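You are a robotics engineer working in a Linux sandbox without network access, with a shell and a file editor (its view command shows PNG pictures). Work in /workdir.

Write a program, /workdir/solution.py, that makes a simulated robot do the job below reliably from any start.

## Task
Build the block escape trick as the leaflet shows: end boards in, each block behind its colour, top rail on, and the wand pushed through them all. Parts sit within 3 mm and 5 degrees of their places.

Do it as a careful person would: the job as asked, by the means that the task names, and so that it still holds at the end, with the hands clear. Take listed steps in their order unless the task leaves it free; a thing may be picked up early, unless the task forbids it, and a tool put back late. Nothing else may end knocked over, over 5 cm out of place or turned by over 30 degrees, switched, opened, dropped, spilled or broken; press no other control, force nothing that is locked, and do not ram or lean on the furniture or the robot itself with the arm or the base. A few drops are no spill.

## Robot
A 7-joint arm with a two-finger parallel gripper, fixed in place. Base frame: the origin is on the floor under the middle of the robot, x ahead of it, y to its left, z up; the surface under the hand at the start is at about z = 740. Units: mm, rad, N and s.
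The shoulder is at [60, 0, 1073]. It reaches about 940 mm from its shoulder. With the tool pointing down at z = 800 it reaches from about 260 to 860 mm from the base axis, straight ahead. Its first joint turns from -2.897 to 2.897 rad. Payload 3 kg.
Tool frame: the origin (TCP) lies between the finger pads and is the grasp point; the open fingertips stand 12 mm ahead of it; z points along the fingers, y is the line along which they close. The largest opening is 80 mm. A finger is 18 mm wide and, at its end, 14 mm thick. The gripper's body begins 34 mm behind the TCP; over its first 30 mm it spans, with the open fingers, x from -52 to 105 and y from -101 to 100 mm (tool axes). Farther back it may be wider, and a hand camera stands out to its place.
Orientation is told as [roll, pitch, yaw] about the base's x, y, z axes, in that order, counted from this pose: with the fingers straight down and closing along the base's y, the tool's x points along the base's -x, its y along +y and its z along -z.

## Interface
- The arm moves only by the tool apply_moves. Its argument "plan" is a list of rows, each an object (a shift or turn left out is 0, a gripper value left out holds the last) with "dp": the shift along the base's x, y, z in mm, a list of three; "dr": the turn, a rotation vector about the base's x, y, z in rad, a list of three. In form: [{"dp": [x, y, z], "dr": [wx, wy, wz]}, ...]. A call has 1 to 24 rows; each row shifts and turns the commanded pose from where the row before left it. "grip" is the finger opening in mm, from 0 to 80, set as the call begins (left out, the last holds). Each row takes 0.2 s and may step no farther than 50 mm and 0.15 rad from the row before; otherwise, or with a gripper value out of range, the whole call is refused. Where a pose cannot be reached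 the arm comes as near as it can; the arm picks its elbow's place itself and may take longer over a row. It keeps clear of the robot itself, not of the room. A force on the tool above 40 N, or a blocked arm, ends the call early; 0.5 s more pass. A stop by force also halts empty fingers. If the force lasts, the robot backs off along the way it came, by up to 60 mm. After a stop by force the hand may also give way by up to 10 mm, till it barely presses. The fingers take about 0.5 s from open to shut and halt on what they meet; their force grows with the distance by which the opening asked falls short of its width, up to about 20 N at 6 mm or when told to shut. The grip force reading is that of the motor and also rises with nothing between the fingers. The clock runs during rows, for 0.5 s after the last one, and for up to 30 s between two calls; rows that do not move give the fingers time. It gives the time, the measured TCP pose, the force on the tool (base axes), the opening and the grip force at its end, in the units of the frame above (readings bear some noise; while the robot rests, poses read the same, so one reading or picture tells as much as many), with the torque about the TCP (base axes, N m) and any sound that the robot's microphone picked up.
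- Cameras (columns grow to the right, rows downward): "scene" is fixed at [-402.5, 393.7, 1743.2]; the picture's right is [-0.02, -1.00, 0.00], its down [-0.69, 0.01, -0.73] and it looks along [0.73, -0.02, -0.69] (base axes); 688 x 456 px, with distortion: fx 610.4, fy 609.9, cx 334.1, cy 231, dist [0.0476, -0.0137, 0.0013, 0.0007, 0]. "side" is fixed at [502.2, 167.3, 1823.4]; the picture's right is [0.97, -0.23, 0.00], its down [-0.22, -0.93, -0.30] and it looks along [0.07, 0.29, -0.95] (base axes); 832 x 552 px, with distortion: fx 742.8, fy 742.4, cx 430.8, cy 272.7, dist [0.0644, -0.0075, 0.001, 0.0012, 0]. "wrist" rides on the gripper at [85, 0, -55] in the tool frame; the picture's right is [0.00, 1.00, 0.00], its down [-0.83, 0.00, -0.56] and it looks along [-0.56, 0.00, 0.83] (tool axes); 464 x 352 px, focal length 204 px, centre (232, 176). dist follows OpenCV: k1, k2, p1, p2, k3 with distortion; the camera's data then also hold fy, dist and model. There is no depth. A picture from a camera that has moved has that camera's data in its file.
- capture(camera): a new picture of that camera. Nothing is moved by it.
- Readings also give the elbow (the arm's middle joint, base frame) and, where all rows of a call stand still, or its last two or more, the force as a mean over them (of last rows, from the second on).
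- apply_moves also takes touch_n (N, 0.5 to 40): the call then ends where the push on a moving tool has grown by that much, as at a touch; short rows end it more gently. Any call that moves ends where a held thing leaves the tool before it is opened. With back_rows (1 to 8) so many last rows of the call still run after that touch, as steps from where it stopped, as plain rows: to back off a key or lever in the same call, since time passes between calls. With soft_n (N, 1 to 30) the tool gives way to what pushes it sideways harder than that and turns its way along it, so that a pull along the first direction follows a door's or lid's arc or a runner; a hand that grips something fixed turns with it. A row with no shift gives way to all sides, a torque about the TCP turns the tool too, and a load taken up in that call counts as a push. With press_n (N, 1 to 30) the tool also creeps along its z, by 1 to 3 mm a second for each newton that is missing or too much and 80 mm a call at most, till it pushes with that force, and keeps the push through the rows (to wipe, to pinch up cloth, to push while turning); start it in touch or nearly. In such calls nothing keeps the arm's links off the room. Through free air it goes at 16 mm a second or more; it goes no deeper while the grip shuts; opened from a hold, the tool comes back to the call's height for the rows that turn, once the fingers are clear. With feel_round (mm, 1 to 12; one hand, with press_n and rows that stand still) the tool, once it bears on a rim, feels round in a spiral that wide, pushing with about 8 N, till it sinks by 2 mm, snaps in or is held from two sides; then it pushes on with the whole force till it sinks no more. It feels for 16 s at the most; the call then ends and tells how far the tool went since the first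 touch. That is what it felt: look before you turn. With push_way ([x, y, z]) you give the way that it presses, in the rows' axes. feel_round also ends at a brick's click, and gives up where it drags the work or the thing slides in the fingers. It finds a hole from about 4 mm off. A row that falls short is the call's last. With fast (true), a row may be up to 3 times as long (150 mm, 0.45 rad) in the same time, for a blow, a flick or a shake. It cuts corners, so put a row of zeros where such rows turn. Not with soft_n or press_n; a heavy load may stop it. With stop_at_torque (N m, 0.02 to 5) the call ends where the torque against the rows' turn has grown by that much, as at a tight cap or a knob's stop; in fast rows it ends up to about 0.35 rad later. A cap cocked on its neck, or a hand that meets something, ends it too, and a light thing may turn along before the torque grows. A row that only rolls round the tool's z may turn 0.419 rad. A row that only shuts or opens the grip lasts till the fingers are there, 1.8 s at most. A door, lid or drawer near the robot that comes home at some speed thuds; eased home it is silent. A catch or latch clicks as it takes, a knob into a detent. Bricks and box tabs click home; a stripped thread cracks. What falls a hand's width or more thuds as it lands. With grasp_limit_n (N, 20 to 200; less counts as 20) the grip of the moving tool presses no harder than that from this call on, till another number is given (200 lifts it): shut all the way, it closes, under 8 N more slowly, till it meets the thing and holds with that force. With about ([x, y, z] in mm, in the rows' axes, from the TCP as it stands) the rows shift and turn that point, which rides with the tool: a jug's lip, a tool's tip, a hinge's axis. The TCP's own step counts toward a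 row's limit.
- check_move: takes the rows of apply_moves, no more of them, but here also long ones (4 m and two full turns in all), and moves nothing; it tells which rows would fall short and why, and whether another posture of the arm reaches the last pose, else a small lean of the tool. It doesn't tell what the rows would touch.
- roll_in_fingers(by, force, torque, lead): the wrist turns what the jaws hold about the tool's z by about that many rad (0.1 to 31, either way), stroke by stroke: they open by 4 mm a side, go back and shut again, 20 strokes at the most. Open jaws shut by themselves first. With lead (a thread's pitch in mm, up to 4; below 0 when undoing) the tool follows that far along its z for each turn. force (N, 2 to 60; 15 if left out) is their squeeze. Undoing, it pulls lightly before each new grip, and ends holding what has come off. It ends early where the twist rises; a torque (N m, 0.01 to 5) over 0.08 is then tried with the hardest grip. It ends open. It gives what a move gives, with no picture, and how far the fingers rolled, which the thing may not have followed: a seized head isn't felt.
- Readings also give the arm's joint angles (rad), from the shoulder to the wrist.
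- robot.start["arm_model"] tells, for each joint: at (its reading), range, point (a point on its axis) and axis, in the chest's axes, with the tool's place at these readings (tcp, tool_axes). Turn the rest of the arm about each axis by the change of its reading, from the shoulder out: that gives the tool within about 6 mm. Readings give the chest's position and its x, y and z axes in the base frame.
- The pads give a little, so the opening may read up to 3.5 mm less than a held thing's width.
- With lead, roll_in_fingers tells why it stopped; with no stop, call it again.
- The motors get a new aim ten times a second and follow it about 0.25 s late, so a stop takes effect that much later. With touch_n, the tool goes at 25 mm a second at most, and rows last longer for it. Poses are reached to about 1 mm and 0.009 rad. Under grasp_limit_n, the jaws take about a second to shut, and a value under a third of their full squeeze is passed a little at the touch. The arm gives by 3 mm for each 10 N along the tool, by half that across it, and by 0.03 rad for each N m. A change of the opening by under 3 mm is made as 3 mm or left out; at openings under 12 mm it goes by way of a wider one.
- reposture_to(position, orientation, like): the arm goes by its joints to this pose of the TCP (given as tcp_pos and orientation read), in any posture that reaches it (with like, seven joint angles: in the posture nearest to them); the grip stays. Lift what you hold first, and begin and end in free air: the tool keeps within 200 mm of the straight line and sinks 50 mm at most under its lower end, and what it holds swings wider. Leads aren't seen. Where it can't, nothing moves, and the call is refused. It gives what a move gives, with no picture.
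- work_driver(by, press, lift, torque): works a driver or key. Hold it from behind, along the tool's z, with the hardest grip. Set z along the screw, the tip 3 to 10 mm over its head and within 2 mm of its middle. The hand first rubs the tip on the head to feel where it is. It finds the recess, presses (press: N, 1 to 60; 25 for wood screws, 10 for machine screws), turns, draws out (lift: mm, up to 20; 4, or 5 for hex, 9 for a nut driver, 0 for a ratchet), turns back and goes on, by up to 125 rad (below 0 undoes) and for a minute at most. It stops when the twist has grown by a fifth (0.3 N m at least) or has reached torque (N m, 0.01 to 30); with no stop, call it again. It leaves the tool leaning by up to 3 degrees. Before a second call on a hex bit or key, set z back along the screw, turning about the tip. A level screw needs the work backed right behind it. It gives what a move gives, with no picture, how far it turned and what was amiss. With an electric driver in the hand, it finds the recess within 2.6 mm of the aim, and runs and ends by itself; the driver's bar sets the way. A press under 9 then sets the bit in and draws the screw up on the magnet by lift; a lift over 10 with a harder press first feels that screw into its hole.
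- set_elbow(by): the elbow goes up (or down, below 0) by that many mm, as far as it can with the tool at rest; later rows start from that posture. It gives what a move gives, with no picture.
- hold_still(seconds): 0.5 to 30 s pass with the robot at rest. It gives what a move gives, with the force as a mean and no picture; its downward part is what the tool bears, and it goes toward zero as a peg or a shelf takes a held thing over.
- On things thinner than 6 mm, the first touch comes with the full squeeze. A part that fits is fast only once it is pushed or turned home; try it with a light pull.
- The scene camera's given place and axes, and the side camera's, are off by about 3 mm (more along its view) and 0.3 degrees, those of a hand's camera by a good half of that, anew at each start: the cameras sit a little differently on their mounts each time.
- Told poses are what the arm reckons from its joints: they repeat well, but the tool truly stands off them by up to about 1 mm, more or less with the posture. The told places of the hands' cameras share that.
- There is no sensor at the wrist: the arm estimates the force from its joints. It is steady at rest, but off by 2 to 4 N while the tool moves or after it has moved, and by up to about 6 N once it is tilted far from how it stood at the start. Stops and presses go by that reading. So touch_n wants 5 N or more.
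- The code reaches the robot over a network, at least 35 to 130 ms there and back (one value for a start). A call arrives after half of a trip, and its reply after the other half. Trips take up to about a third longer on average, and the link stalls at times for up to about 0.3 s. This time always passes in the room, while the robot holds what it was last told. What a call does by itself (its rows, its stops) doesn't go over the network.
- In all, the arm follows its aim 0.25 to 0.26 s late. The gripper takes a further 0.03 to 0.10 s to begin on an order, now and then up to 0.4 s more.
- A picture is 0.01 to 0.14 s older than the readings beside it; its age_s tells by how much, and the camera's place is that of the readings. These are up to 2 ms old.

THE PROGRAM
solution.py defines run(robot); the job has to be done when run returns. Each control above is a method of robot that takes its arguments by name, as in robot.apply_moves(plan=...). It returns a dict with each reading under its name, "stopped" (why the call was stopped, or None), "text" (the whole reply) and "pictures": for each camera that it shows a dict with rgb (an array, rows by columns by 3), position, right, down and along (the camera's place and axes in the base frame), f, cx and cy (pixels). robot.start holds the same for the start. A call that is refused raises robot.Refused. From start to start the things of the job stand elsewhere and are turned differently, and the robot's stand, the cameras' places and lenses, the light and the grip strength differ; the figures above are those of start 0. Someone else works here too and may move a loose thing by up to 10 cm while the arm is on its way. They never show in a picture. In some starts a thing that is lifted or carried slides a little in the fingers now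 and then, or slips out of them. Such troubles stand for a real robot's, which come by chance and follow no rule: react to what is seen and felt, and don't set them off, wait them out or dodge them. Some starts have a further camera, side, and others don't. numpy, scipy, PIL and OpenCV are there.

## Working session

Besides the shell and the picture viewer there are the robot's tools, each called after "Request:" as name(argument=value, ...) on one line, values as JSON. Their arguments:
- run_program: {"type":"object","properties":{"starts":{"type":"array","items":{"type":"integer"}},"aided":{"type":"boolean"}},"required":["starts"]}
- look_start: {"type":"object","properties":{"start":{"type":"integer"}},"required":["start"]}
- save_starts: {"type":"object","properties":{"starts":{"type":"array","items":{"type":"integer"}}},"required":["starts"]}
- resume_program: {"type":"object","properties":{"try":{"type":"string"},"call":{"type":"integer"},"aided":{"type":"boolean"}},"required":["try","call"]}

Start 0 reads:
clock: 0.0
tcp_pos: [476.6, 91.6, 1050.9]
orientation: [0.0, 0.0, 0.0]
force: [0.0, 0.0, 0.0]
moment: [0.0, 0.0, 0.0]
finger_gap: 80.0
grip_force: 0.1
joint angles: [0.211, -0.342, 0.003, 2.491, 0.002, 0.993, 0.215]
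elbow: [32.0, -6.0, 1398.1]
chest position: [-0.0, -0.0, 1073.0]
chest axes: [[1.0, 0.0, 0.0], [0.0, 1.0, 0.0], [0.0, 0.0, 1.0]]
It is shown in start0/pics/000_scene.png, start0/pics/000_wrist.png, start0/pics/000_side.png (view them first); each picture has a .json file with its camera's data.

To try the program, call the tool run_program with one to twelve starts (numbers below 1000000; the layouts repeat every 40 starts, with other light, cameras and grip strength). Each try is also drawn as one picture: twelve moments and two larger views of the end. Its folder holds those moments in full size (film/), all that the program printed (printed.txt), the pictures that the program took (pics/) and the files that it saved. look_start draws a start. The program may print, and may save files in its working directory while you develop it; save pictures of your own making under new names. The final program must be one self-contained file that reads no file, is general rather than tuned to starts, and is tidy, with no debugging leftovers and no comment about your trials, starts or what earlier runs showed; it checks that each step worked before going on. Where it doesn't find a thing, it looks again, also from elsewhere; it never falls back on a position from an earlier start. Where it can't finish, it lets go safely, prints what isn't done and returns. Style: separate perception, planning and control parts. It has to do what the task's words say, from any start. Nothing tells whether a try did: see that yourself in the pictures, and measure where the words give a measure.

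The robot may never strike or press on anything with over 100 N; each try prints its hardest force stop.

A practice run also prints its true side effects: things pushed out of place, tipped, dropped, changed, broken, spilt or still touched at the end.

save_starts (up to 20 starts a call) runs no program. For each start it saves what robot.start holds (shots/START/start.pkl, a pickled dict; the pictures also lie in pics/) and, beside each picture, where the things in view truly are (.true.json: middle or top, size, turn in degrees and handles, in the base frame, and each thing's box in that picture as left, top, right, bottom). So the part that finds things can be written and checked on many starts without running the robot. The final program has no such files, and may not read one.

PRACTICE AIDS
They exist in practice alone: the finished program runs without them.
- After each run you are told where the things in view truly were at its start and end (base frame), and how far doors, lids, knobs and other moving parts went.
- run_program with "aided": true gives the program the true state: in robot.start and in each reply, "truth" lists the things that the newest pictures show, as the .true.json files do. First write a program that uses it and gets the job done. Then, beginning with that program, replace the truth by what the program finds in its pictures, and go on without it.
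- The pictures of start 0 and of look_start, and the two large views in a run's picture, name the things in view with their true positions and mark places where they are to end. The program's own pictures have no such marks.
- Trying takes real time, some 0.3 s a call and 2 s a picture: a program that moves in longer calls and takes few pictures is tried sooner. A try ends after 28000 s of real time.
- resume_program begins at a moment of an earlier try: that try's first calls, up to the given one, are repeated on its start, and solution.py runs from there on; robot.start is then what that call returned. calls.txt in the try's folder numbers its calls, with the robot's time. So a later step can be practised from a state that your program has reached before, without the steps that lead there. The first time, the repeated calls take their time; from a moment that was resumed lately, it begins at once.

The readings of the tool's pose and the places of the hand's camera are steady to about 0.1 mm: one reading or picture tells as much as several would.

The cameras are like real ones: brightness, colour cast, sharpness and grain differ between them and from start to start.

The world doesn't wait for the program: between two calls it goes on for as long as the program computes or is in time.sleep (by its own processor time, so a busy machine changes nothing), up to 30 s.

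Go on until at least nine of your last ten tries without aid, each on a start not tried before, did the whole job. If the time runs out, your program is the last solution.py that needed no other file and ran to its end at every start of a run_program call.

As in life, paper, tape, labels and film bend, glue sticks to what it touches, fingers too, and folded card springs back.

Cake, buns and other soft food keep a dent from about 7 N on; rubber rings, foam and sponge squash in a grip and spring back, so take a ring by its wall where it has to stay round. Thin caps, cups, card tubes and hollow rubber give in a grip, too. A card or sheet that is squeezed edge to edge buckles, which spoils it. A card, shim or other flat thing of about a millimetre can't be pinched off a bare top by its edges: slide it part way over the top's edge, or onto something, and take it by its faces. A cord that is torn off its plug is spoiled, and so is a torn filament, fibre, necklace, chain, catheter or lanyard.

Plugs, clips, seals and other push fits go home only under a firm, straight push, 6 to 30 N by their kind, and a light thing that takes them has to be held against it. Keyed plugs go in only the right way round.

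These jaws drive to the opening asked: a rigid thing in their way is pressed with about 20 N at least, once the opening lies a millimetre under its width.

```bash
cd /workdir; ls -laR . | head -50; cat start0/pics/*.json; nproc; free -g; python3 -c "import cv2, scipy, numpy; print(cv2.__version__, scipy.__version__, numpy.__version__)"; python3 --version
```

```text
.:
total 16
drwxr-xr-x  4 agent agent 4096 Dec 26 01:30 .
drwxr-xr-x 22 root  root  4096 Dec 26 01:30 ..
drwxr-xr-x  2 agent agent 4096 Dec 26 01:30 pics
drwxr-xr-x  3 agent agent 4096 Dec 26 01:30 start0

./pics:
total 8
drwxr-xr-x 2 agent agent 4096 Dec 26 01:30 .
drwxr-xr-x 4 agent agent 4096 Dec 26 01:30 ..

./start0:
total 12
drwxr-xr-x 3 agent agent 4096 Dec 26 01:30 .
drwxr-xr-x 4 agent agent 4096 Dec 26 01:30 ..
drwxr-xr-x 2 agent agent 4096 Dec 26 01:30 pics

./start0/pics:
total 1400
drwxr-xr-x 2 agent agent   4096 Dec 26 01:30 .
drwxr-xr-x 3 agent agent   4096 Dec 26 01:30 ..
-rw-r--r-- 1 agent agent    275 Jan  1  1970 000_scene.json
-rw-r--r-- 1 agent agent 490020 Jan  1  1970 000_scene.png
-rw-r--r-- 1 agent agent    273 Jan  1  1970 000_side.json
-rw-r--r-- 1 agent agent 714131 Jan  1  1970 000_side.png
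-rw-r--r-- 1 agent agent    190 Jan  1  1970 000_wrist.json
-rw-r--r-- 1 agent agent 203139 Jan  1  1970 000_wrist.png
{"position": [-402.5, 393.7, 1743.2], "right": [-0.0217, -0.9998, 0.0], "down": [-0.6875, 0.0149, -0.726], "along": [0.7258, -0.0157, -0.6877], "f": 610.4, "cx": 334.1, "cy": 231.0, "fy": 609.9, "dist": [0.0476, -0.0137, 0.0013, 0.0007, 0], "model": "radial", "age_s": 0.101}{"position": [502.2, 167.3, 1823.4], "right": [0.9721, -0.2344, 0.0], "down": [-0.2238, -0.9283, -0.2968], "along": [0.0696, 0.2886, -0.9549], "f": 742.8, "cx": 430.8, "cy": 272.7, "fy": 742.4, "dist": [0.0644, -0.0075, 0.001, 0.0012, 0], "model": "radial", "age_s": 0.103}{"position": [391.8, 91.5, 1105.3], "right": [0.0, 1.0, -0.0008], "down": [0.8265, 0.0005, 0.5629], "along": [0.5629, -0.0007, -0.8265], "f": 204.5, "cx": 232.0, "cy": 176.0, "age_s": 0.047}2
               total        used        free      shared  buff/cache   available
Mem:               3           0           3           0           0           3
Swap:              0           0           0
4.12.0 1.16.1 2.3.5
Python 3.13.15
```

View /workdir/start0/pics/000_scene.png

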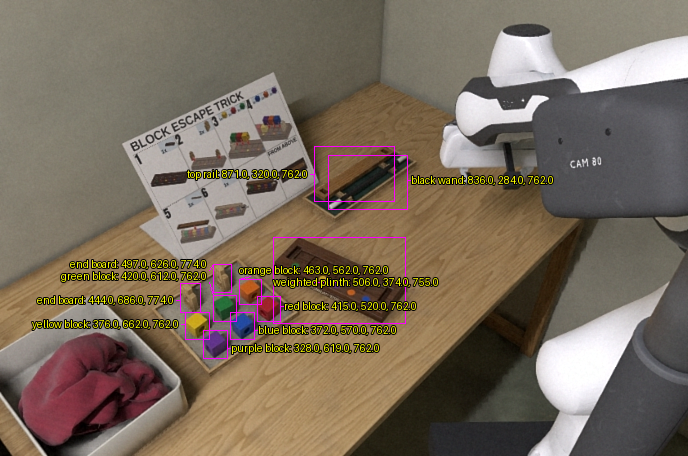

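View /workdir/start0/pics/000_wrist.png

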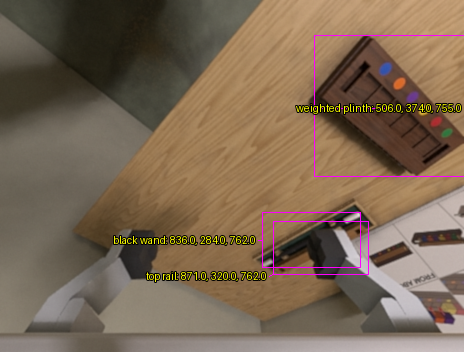

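View /workdir/start0/pics/000_side.png

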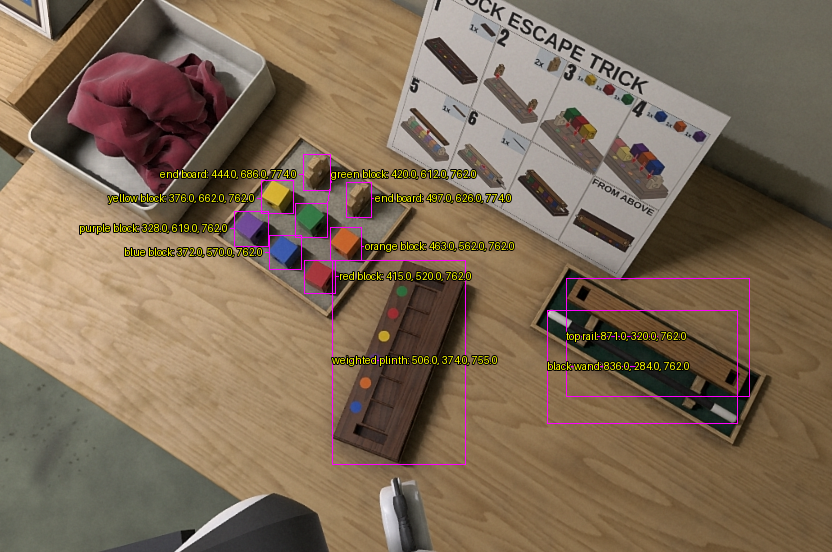

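Request:
save_starts(starts=[0,1,2,3,4,5,6,7,8,9,10,11,12,13,14,15,16,17,18,19])

```text
shots/0: start.pkl, pics/000_scene.true.json, pics/000_wrist.true.json, pics/000_side.true.json
shots/1: start.pkl, pics/000_scene.true.json, pics/000_wrist.true.json, pics/000_side.true.json
shots/2: start.pkl, pics/000_scene.true.json, pics/000_wrist.true.json, pics/000_side.true.json
shots/3: start.pkl, pics/000_scene.true.json, pics/000_wrist.true.json, pics/000_side.true.json
shots/4: start.pkl, pics/000_scene.true.json, pics/000_wrist.true.json, pics/000_side.true.json
shots/5: start.pkl, pics/000_scene.true.json, pics/000_wrist.true.json, pics/000_side.true.json
shots/6: start.pkl, pics/000_scene.true.json, pics/000_wrist.true.json, pics/000_side.true.json
shots/7: start.pkl, pics/000_scene.true.json, pics/000_wrist.true.json, pics/000_side.true.json
shots/8: start.pkl, pics/000_scene.true.json, pics/000_wrist.true.json, pics/000_side.true.json
shots/9: start.pkl, pics/000_scene.true.json, pics/000_wrist.true.json, pics/000_side.true.json
shots/10: start.pkl, pics/000_scene.true.json, pics/000_wrist.true.json, pics/000_side.true.json
shots/11: start.pkl, pics/000_scene.true.json, pics/000_wrist.true.json, pics/000_side.true.json
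shots/12: start.pkl, pics/000_scene.true.json, pics/000_wrist.true.json, pics/000_side.true.json
shots/13: start.pkl, pics/000_scene.true.json, pics/000_wrist.true.json, pics/000_side.true.json
shots/14: start.pkl, pics/000_scene.true.json, pics/000_wrist.true.json, pics/000_side.true.json
shots/15: start.pkl, pics/000_scene.true.json, pics/000_wrist.true.json, pics/000_side.true.json
shots/16: start.pkl, pics/000_scene.true.json, pics/000_wrist.true.json, pics/000_side.true.json
shots/17: start.pkl, pics/000_scene.true.json, pics/000_wrist.true.json, pics/000_side.true.json
shots/18: start.pkl, pics/000_scene.true.json, pics/000_wrist.true.json, pics/000_side.true.json
shots/19: start.pkl, pics/000_scene.true.json, pics/000_wrist.true.json, pics/000_side.true.json
```

Request:
save_starts(starts=[20,21,22,23,24,25,26,27,28,29,30,31,32,33,34,35,36,37,38,39])

```text
shots/20: start.pkl, pics/000_scene.true.json, pics/000_wrist.true.json, pics/000_side.true.json
shots/21: start.pkl, pics/000_scene.true.json, pics/000_wrist.true.json, pics/000_side.true.json
shots/22: start.pkl, pics/000_scene.true.json, pics/000_wrist.true.json, pics/000_side.true.json
shots/23: start.pkl, pics/000_scene.true.json, pics/000_wrist.true.json, pics/000_side.true.json
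shots/24: start.pkl, pics/000_scene.true.json, pics/000_wrist.true.json, pics/000_side.true.json
shots/25: start.pkl, pics/000_scene.true.json, pics/000_wrist.true.json, pics/000_side.true.json
shots/26: start.pkl, pics/000_scene.true.json, pics/000_wrist.true.json, pics/000_side.true.json
shots/27: start.pkl, pics/000_scene.true.json, pics/000_wrist.true.json, pics/000_side.true.json
shots/28: start.pkl, pics/000_scene.true.json, pics/000_wrist.true.json, pics/000_side.true.json
shots/29: start.pkl, pics/000_scene.true.json, pics/000_wrist.true.json, pics/000_side.true.json
shots/30: start.pkl, pics/000_scene.true.json, pics/000_wrist.true.json, pics/000_side.true.json
shots/31: start.pkl, pics/000_scene.true.json, pics/000_wrist.true.json, pics/000_side.true.json
shots/32: start.pkl, pics/000_scene.true.json, pics/000_wrist.true.json, pics/000_side.true.json
shots/33: start.pkl, pics/000_scene.true.json, pics/000_wrist.true.json, pics/000_side.true.json
shots/34: start.pkl, pics/000_scene.true.json, pics/000_wrist.true.json, pics/000_side.true.json
shots/35: start.pkl, pics/000_scene.true.json, pics/000_wrist.true.json, pics/000_side.true.json
shots/36: start.pkl, pics/000_scene.true.json, pics/000_wrist.true.json, pics/000_side.true.json
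shots/37: start.pkl, pics/000_scene.true.json, pics/000_wrist.true.json, pics/000_side.true.json
shots/38: start.pkl, pics/000_scene.true.json, pics/000_wrist.true.json, pics/000_side.true.json
shots/39: start.pkl, pics/000_scene.true.json, pics/000_wrist.true.json, pics/000_side.true.json
```

```bash
cd /workdir; ls shots/0 shots/0/pics; cat shots/0/pics/000_side.true.json; echo; python3 -c "
import pickle
s=pickle.load(open('shots/0/start.pkl','rb'))
for k,v in s.items():
    if k=='pictures':
        for c,p in v.items():
            print(c,{a:(b if a!='rgb' else b.shape) for a,b in p.items()})
    else: print(k,v)
"
```

```text
shots/0:
pics
start.pkl

shots/0/pics:
000_scene.json
000_scene.png
000_scene.true.json
000_side.json
000_side.png
000_side.true.json
000_wrist.json
000_wrist.png
000_wrist.true.json
{"time_s": 0.0, "things": [{"name": "weighted plinth", "centre": [506.0, 374.0, 755.0], "size": [280.0, 100.0, 30.0], "yaw": -124.0, "tilt": 0, "foot_top_z": [740.0, 770.0], "box": [332, 260, 465, 464]}, {"name": "green block", "centre": [420.0, 612.0, 762.0], "size": [32.0, 32.0, 32.0], "yaw": -54.0, "tilt": 0, "foot_top_z": [746.0, 778.0], "box": [295, 203, 327, 237]}, {"name": "red block", "centre": [415.0, 520.0, 762.0], "size": [32.0, 32.0, 32.0], "yaw": -43.0, "tilt": 0, "foot_top_z": [746.0, 778.0], "box": [304, 260, 335, 293]}, {"name": "yellow block", "centre": [376.0, 662.0, 762.0], "size": [32.0, 32.0, 32.0], "yaw": -133.0, "tilt": 0, "foot_top_z": [746.0, 778.0], "box": [261, 180, 293, 213]}, {"name": "purple block", "centre": [328.0, 619.0, 762.0], "size": [32.0, 32.0, 32.0], "yaw": -49.0, "tilt": 0, "foot_top_z": [746.0, 778.0], "box": [234, 211, 268, 246]}, {"name": "orange block", "centre": [463.0, 562.0, 762.0], "size": [32.0, 32.0, 32.0], "yaw":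 41.0, "tilt": 0, "foot_top_z": [746.0, 778.0], "box": [330, 227, 361, 260]}, {"name": "blue block", "centre": [372.0, 570.0, 762.0], "size": [32.0, 32.0, 32.0], "yaw": 41.0, "tilt": 0, "foot_top_z": [746.0, 778.0], "box": [269, 235, 301, 269]}, {"name": "end board", "centre": [444.0, 686.0, 774.0], "size": [12.0, 44.0, 57.0], "yaw": -49.0, "tilt": 0, "foot_top_z": [746.0, 803.0], "box": [303, 154, 330, 190]}, {"name": "end board", "centre": [497.0, 626.0, 774.0], "size": [12.0, 44.0, 57.0], "yaw": -49.0, "tilt": 0, "foot_top_z": [746.0, 803.0], "box": [346, 182, 371, 217]}, {"name": "top rail", "centre": [871.0, 320.0, 762.0], "size": [268.0, 38.0, 12.0], "yaw": -45.0, "tilt": 0, "foot_top_z": [756.0, 768.0], "box": [566, 278, 749, 396]}, {"name": "black wand", "centre": [836.0, 284.0, 762.0], "size": [294.0, 12.0, 12.0], "yaw": -45.0, "tilt": 0, "foot_top_z": [756.0, 768.0], "box": [547, 310, 737, 423]}]}
stopped None
text clock: 0.0
tcp_pos: [476.6, 91.6, 1050.9]
orientation: [0.0, 0.0, 0.0]
force: [0.0, 0.0, 0.0]
moment: [0.0, 0.0, 0.0]
finger_gap: 80.0
grip_force: 0.1
joint angles: [0.211, -0.342, 0.003, 2.491, 0.002, 0.993, 0.215]
elbow: [32.0, -6.0, 1398.1]
chest position: [-0.0, -0.0, 1073.0]
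chest axes: [[1.0, 0.0, 0.0], [0.0, 1.0, 0.0], [0.0, 0.0, 1.0]]
clock 0.0
tcp_pos [476.6, 91.6, 1050.9]
orientation [0.0, 0.0, 0.0]
force [0.0, 0.0, 0.0]
moment [0.0, 0.0, 0.0]
finger_gap 80.0
grip_force 0.1
joint angles [0.211, -0.342, 0.003, 2.491, 0.002, 0.993, 0.215]
elbow [32.0, -6.0, 1398.1]
chest position [-0.0, -0.0, 1073.0]
chest axes [[1.0, 0.0, 0.0], [0.0, 1.0, 0.0], [0.0, 0.0, 1.0]]
scene {'position': array([-402.5,  393.7, 1743.2]), 'right': array([-0.0217, -0.9998,  0.    ]), 'down': array([-0.6875,  0.0149, -0.726 ]), 'along': array([ 0.7258, -0.0157, -0.6877]), 'f': 610.4, 'cx': 334.1, 'cy': 231.0, 'fy': 609.9, 'dist': array([ 0.0476, -0.0137,  0.0013,  0.0007,  0.    ]), 'model': 'radial', 'age_s': 0.101, 'rgb': (456, 688, 3)}
wrist {'position': array([ 391.8,   91.5, 1105.3]), 'right': array([ 0.e+00,  1.e+00, -8.e-04]), 'down': array([8.265e-01, 5.000e-04, 5.629e-01]), 'along': array([ 5.629e-01, -7.000e-04, -8.265e-01]), 'f': 204.5, 'cx': 232.0, 'cy': 176.0, 'age_s': 0.047, 'rgb': (352, 464, 3)}
side {'position': array([ 502.2,  167.3, 1823.4]), 'right': array([ 0.9721, -0.2344,  0.    ]), 'down': array([-0.2238, -0.9283, -0.2968]), 'along': array([ 0.0696,  0.2886, -0.9549]), 'f': 742.8, 'cx': 430.8, 'cy': 272.7, 'fy': 742.4, 'dist': array([ 0.0644, -0.0075,  0.001 ,  0.0012,  0.    ]), 'model': 'radial', 'age_s': 0.103, 'rgb': (552, 832, 3)}
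arm_model {'at': [0.21188, -0.34243, 0.00436, 2.49058, 0.00157, 0.99274, 0.2145], 'range': [[-2.86234, 2.86234], [-1.72788, 1.72788], [-2.86234, 2.86234], [0.10472, 3.03687], [-2.86234, 2.86234], [-0.57596, 3.12414], [-3.64774, 2.07694]], 'point': [[60.0, 0.0, 0.0], [60.0, 0.0, 0.0], [-43.7, -22.3, 297.7], [32.2, -5.6, 325.4], [390.5, 72.8, 184.8], [390.5, 72.8, 184.8], [476.5, 91.5, 77.9]], 'axis': [[0.0, 0.0, 1.0], [-0.2103, 0.9776, 0.0], [-0.3282, -0.0706, 0.942], [-0.2142, 0.9768, -0.0014], [0.8185, 0.1787, -0.5459], [-0.2134, 0.977, -0.0001], [0.0005, 0.0, -1.0]], 'slides': [False, False, False, False, False, False, False], 'tcp': [476.6, 91.5, -22.1], 'tool_axes': [[-1.0, -0.0006, -0.0005], [-0.0006, 1.0, 0.0], [0.0005, 0.0, -1.0]]}
```

```bash
cd /workdir; cat > tabl.py <<'E'
import pickle, json, numpy as np
for i in range(40):
    s=pickle.load(open(f'shots/{i}/start.pkl','rb'))
    th={}
    for c in ['scene','side','wrist']:
        for t in json.load(open(f'shots/{i}/pics/000_{c}.true.json'))['things']:
            th[(t['name'],tuple(t['centre']))]=t
    print(i, s['tcp_pos'], s['orientation'], 'chest',s['chest position'], {c:(p['rgb'].shape[:2], np.round(p['position']).tolist(), p['f']) for c,p in s['pictures'].items()})
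    print('    ', ' | '.join(f"{t['name'][:8]} {[int(x) for x in t['centre']]} {t['yaw']:.0f}" + (str(t['size']) if 'block' not in t['name'] or 'red' in t['name'] else '') for t in th.values()))
E
python3 tabl.py
```

```text
0 [476.6, 91.6, 1050.9] [0.0, 0.0, 0.0] chest [-0.0, -0.0, 1073.0] {'scene': ((456, 688), [-402.0, 394.0, 1743.0], 610.4), 'wrist': ((352, 464), [392.0, 92.0, 1105.0], 204.5), 'side': ((552, 832), [502.0, 167.0, 1823.0], 742.8)}
     weighted [506, 374, 755] -124[280.0, 100.0, 30.0] | green bl [420, 612, 762] -54 | red bloc [415, 520, 762] -43[32.0, 32.0, 32.0] | yellow b [376, 662, 762] -133 | purple b [328, 619, 762] -49 | orange b [463, 562, 762] 41 | blue blo [372, 570, 762] 41 | end boar [444, 686, 774] -49[12.0, 44.0, 57.0] | end boar [497, 626, 774] -49[12.0, 44.0, 57.0] | top rail [871, 320, 762] -45[268.0, 38.0, 12.0] | black wa [836, 284, 762] -45[294.0, 12.0, 12.0]
1 [345.2, -154.7, 1066.0] [0.0, 0.002, 0.002] chest [-0.1, -0.2, 1072.7] {'scene': ((456, 688), [324.0, 718.0, 1488.0], 510.3), 'wrist': ((352, 464), [261.0, -155.0, 1120.0], 204.5), 'side': ((552, 832), [283.0, -32.0, 1816.0], 742.8)}
     weighted [539, -74, 755] 69[280.0, 100.0, 30.0] | green bl [608, 323, 762] -103 | red bloc [535, 267, 762] -92[32.0, 32.0, 32.0] | yellow b [618, 388, 762] 178 | purple b [554, 397, 762] -98 | orange b [599, 258, 762] -8 | blue blo [558, 317, 762] -91 | end boar [680, 353, 774] -98[12.0, 44.0, 57.0] | end boar [669, 274, 774] -98[12.0, 44.0, 57.0] | top rail [742, -240, 762] -90[268.0, 38.0, 12.0] | black wa [692, -240, 762] -90[294.0, 12.0, 12.0]
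2 [495.5, -138.7, 1027.1] [0.0, 0.002, 0.0] chest [0.0, 0.2, 1073.0] {'scene': ((456, 688), [377.0, 705.0, 1382.0], 608.9), 'wrist': ((352, 464), [410.0, -139.0, 1082.0], 204.5), 'side': ((552, 832), [228.0, -223.0, 2153.0], 742.8)}
     weighted [518, -148, 755] -100[280.0, 100.0, 30.0] | green bl [638, 208, 762] -32 | red bloc [547, 155, 762] -92[32.0, 32.0, 32.0] | yellow b [628, 277, 762] 178 | purple b [565, 285, 762] -98 | orange b [611, 146, 762] -8 | blue blo [546, 230, 762] 84 | end boar [691, 242, 774] -98[12.0, 44.0, 57.0] | end boar [681, 163, 774] -98[12.0, 44.0, 57.0] | top rail [740, -315, 762] -92[268.0, 38.0, 12.0] | black wa [690, -313, 762] -92[294.0, 12.0, 12.0] | wand tra [718, -314, 751] -92[320.0, 115.0, 22.0]
3 [518.5, 85.2, 987.0] [0.0, 0.0, 0.0] chest [-0.1, 0.1, 1072.9] {'scene': ((456, 688), [-482.0, 594.0, 2242.0], 610.4), 'wrist': ((352, 464), [433.0, 85.0, 1042.0], 204.5), 'side': ((552, 832), [137.0, 385.0, 1760.0], 611.2)}
     weighted [523, 428, 755] 28[280.0, 100.0, 30.0] | green bl [344, 622, 762] -55 | red bloc [336, 530, 762] -44[32.0, 32.0, 32.0] | yellow b [301, 673, 762] -134 | purple b [252, 632, 762] -50 | orange b [386, 571, 762] 40 | blue blo [294, 581, 762] 40 | end boar [370, 695, 774] -50[12.0, 44.0, 57.0] | end boar [421, 634, 774] -50[12.0, 44.0, 57.0] | top rail [800, 320, 762] -45[268.0, 38.0, 12.0] | black wa [765, 284, 762] -45[294.0, 12.0, 12.0] | wand tra [785, 304, 751] -45[320.0, 115.0, 22.0]
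4 [214.1, 457.2, 1093.0] [0.0, 0.0, 0.0] chest [-0.2, -0.0, 1072.8] {'scene': ((456, 688), [-403.0, 818.0, 1788.0], 610.4), 'wrist': ((352, 464), [129.0, 457.0, 1147.0], 204.5), 'side': ((552, 832), [473.0, 34.0, 1785.0], 716.4)}
     weighted [384, 420, 755] 17[280.0, 100.0, 30.0] | green bl [274, 664, 762] -54 | red bloc [269, 572, 762] -43[32.0, 32.0, 32.0] | yellow b [231, 714, 762] -133 | purple b [182, 672, 762] -49 | orange b [318, 615, 762] 41 | blue blo [226, 622, 762] 41 | end boar [298, 738, 774] -49[12.0, 44.0, 57.0] | end boar [351, 678, 774] -49[12.0, 44.0, 57.0] | top rail [758, 353, 762] -46[268.0, 38.0, 12.0] | black wa [722, 318, 762] -46[294.0, 12.0, 12.0] | block tr [276, 665, 746] -49
5 [482.2, -75.2, 1053.1] [0.0, -0.003, 0.0] chest [-0.1, -0.2, 1073.0] {'scene': ((456, 688), [76.0, 560.0, 1552.0], 610.4), 'wrist': ((352, 464), [397.0, -75.0, 1108.0], 204.5), 'side': ((552, 832), [355.0, 99.0, 1827.0], 742.8)}
     weighted [539, 54, 755] 91[280.0, 100.0, 30.0] | green bl [629, 366, 762] 142 | red bloc [571, 313, 762] -87[32.0, 32.0, 32.0] | yellow b [641, 442, 762] -177 | purple b [577, 445, 762] -93 | orange b [635, 310, 762] -3 | blue blo [574, 379, 762] -3 | end boar [707, 413, 774] -93[12.0, 44.0, 57.0] | end boar [703, 333, 774] -93[12.0, 44.0, 57.0] | top rail [745, -167, 762] -89[268.0, 38.0, 12.0] | black wa [695, -168, 762] -89[294.0, 12.0, 12.0] | wand tra [723, -167, 751] -89[320.0, 115.0, 22.0]
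6 [277.7, 467.1, 986.0] [0.0, 0.0, 0.0] chest [-0.0, 0.2, 1073.0] {'scene': ((456, 688), [-120.0, 691.0, 1626.0], 599.9), 'wrist': ((352, 464), [192.0, 467.0, 1040.0], 204.5), 'side': ((552, 832), [460.0, 510.0, 1836.0], 629.3)}
     weighted [482, 355, 755] 153[280.0, 100.0, 30.0] | green bl [261, 710, 762] -41 | red bloc [278, 619, 762] -30[32.0, 32.0, 32.0] | yellow b [208, 748, 762] -120 | purple b [171, 696, 762] -36 | orange b [301, 668, 762] -28 | blue blo [224, 658, 762] 54 | end boar [268, 788, 774] -36[12.0, 44.0, 57.0] | end boar [333, 741, 774] -36[12.0, 44.0, 57.0] | top rail [713, 406, 762] -44[268.0, 38.0, 12.0] | black wa [678, 370, 762] -44[294.0, 12.0, 12.0] | block tr [263, 712, 746] -36 | block es [611, 725, 873] -45
7 [413.0, -300.3, 988.9] [0.001, 0.002, -0.002] chest [-0.2, -0.1, 1072.9] {'scene': ((456, 688), [338.0, 426.0, 1649.0], 549.4), 'wrist': ((352, 464), [328.0, -300.0, 1043.0], 204.5), 'side': ((552, 832), [338.0, -251.0, 1802.0], 742.8)}
     weighted [564, -174, 755] 82[280.0, 100.0, 30.0] | green bl [648, 218, 762] -95 | red bloc [584, 152, 762] -84[32.0, 32.0, 32.0] | yellow b [648, 284, 762] -174 | purple b [584, 284, 762] -90 | orange b [648, 152, 762] 0 | blue blo [566, 226, 762] 176 | end boar [715, 257, 774] -90[12.0, 44.0, 57.0] | end boar [715, 177, 774] -90[12.0, 44.0, 57.0] | top rail [742, -340, 762] -90[268.0, 38.0, 12.0] | black wa [692, -340, 762] -90[294.0, 12.0, 12.0] | wand tra [720, -340, 751] -90[320.0, 115.0, 22.0]
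8 [328.8, -303.5, 1087.6] [0.0, 0.0, 0.0] chest [-0.2, -0.1, 1072.9] {'scene': ((456, 688), [146.0, 730.0, 1766.0], 610.4), 'wrist': ((352, 464), [244.0, -304.0, 1142.0], 204.5), 'side': ((552, 832), [363.0, -148.0, 1834.0], 742.8)}
     weighted [603, -118, 755] -164[280.0, 100.0, 30.0] | green bl [604, 166, 762] -99 | red bloc [536, 105, 762] -88[32.0, 32.0, 32.0] | yellow b [609, 232, 762] -178 | purple b [545, 236, 762] -94 | orange b [599, 100, 762] -4 | blue blo [555, 190, 762] 178 | end boar [674, 201, 774] -94[12.0, 44.0, 57.0] | end boar [668, 121, 774] -94[12.0, 44.0, 57.0] | top rail [742, -390, 762] -90[268.0, 38.0, 12.0] | black wa [692, -390, 762] -90[294.0, 12.0, 12.0]
9 [386.3, 140.5, 998.1] [-0.002, 0.0, 0.0] chest [-0.0, 0.2, 1073.3] {'scene': ((456, 688), [564.0, -101.0, 1630.0], 535.6), 'wrist': ((352, 464), [301.0, 140.0, 1052.0], 204.5), 'side': ((552, 832), [63.0, 193.0, 2123.0], 742.8)}
     weighted [444, 411, 755] -47[280.0, 100.0, 30.0] | green bl [219, 727, 762] -45 | red bloc [228, 635, 762] -34[32.0, 32.0, 32.0] | yellow b [169, 769, 762] -124 | purple b [127, 720, 762] -40 | orange b [266, 666, 762] 44 | blue blo [178, 678, 762] 50 | end boar [232, 804, 774] -40[12.0, 44.0, 57.0] | end boar [293, 752, 774] -40[12.0, 44.0, 57.0] | top rail [699, 427, 762] -44[268.0, 38.0, 12.0] | black wa [664, 391, 762] -44[294.0, 12.0, 12.0]
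10 [-57.6, 409.3, 1029.2] [0.0, 0.0, 0.0] chest [-0.0, -0.0, 1073.3] {'scene': ((456, 688), [-436.0, 898.0, 1747.0], 610.4), 'wrist': ((352, 464), [-142.0, 410.0, 1084.0], 204.5), 'side': ((552, 832), [342.0, 232.0, 1865.0], 742.8)}
     weighted [490, 527, 755] -160[280.0, 100.0, 30.0] | green bl [328, 698, 762] -52 | red bloc [327, 606, 762] -41[32.0, 32.0, 32.0] | yellow b [283, 746, 762] -131 | purple b [237, 703, 762] -47 | orange b [374, 650, 762] 43 | blue blo [282, 654, 762] 43 | end boar [350, 773, 774] -47[12.0, 44.0, 57.0] | end boar [405, 715, 774] -47[12.0, 44.0, 57.0] | top rail [787, 397, 762] -47[268.0, 38.0, 12.0] | black wa [751, 363, 762] -47[294.0, 12.0, 12.0]
11 [248.1, 382.7, 1055.4] [0.0, 0.0, 0.0] chest [-0.2, 0.0, 1073.0] {'scene': ((456, 688), [-196.0, 660.0, 1556.0], 565.3), 'wrist': ((352, 464), [163.0, 382.0, 1110.0], 204.5), 'side': ((552, 832), [338.0, 336.0, 1807.0], 684.8)}
     weighted [501, 457, 755] -39[280.0, 100.0, 30.0] | green bl [266, 758, 762] -31 | red bloc [297, 671, 762] -20[32.0, 32.0, 32.0] | yellow b [207, 787, 762] -110 | purple b [180, 746, 762] 162 | orange b [315, 743, 762] -113 | blue blo [238, 700, 762] 64 | end boar [260, 836, 774] -26[12.0, 44.0, 57.0] | end boar [332, 800, 774] -26[12.0, 44.0, 57.0] | top rail [717, 468, 762] -45[268.0, 38.0, 12.0] | black wa [682, 432, 762] -45[294.0, 12.0, 12.0]
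12 [216.9, 490.1, 1070.4] [0.0, 0.0, 0.0] chest [0.1, -0.0, 1072.8] {'scene': ((456, 688), [637.0, -215.0, 1655.0], 561.2), 'wrist': ((352, 464), [132.0, 490.0, 1125.0], 204.5), 'side': ((552, 832), [264.0, 6.0, 2120.0], 742.8)}Traceback (most recent call last):
  File "/workdir/tabl.py", line 9, in <module>
    print('    ', ' | '.join(f"{t['name'][:8]} {[int(x) for x in t['centre']]} {t['yaw']:.0f}" + (str(t['size']) if 'block' not in t['name'] or 'red' in t['name'] else '') for t in th.values()))
                  ~~~~~~~~~~^^^^^^^^^^^^^^^^^^^^^^^^^^^^^^^^^^^^^^^^^^^^^^^^^^^^^^^^^^^^^^^^^^^^^^^^^^^^^^^^^^^^^^^^^^^^^^^^^^^^^^^^^^^^^^^^^^^^^^^^^^^^^^^^^^^^^^^^^^^^^^^^^^^^^^^^^^^^^^^^^^^^^
  File "/workdir/tabl.py", line 9, in <genexpr>
    print('    ', ' | '.join(f"{t['name'][:8]} {[int(x) for x in t['centre']]} {t['yaw']:.0f}" + (str(t['size']) if 'block' not in t['name'] or 'red' in t['name'] else '') for t in th.values()))
                                                                                ~^^^^^^^
KeyError: 'yaw'
```

```bash
cd /workdir; mkdir -p v; python3 -c "
import cv2, numpy as np
for k in range(0,40,10):
    ims=[cv2.resize(cv2.imread(f'shots/{i}/pics/000_side.png'),(624,414),interpolation=cv2.INTER_AREA) for i in range(k,k+10)]
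    for j,im in enumerate(ims): cv2.putText(im,str(k+j),(5,25),0,1,(0,255,255),2)
    ims+= [ims[0]*0]*2
    cv2.imwrite(f'v/side{k}.png',np.vstack([np.hstack(ims[r*3:r*3+3]) for r in range(4)]))
im=cv2.imread('shots/0/pics/000_side.png')
cv2.imwrite('v/a.png',cv2.resize(im[0:290,370:750],None,fx=4,fy=4,interpolation=cv2.INTER_CUBIC))
"
```

```text
(no output)
```

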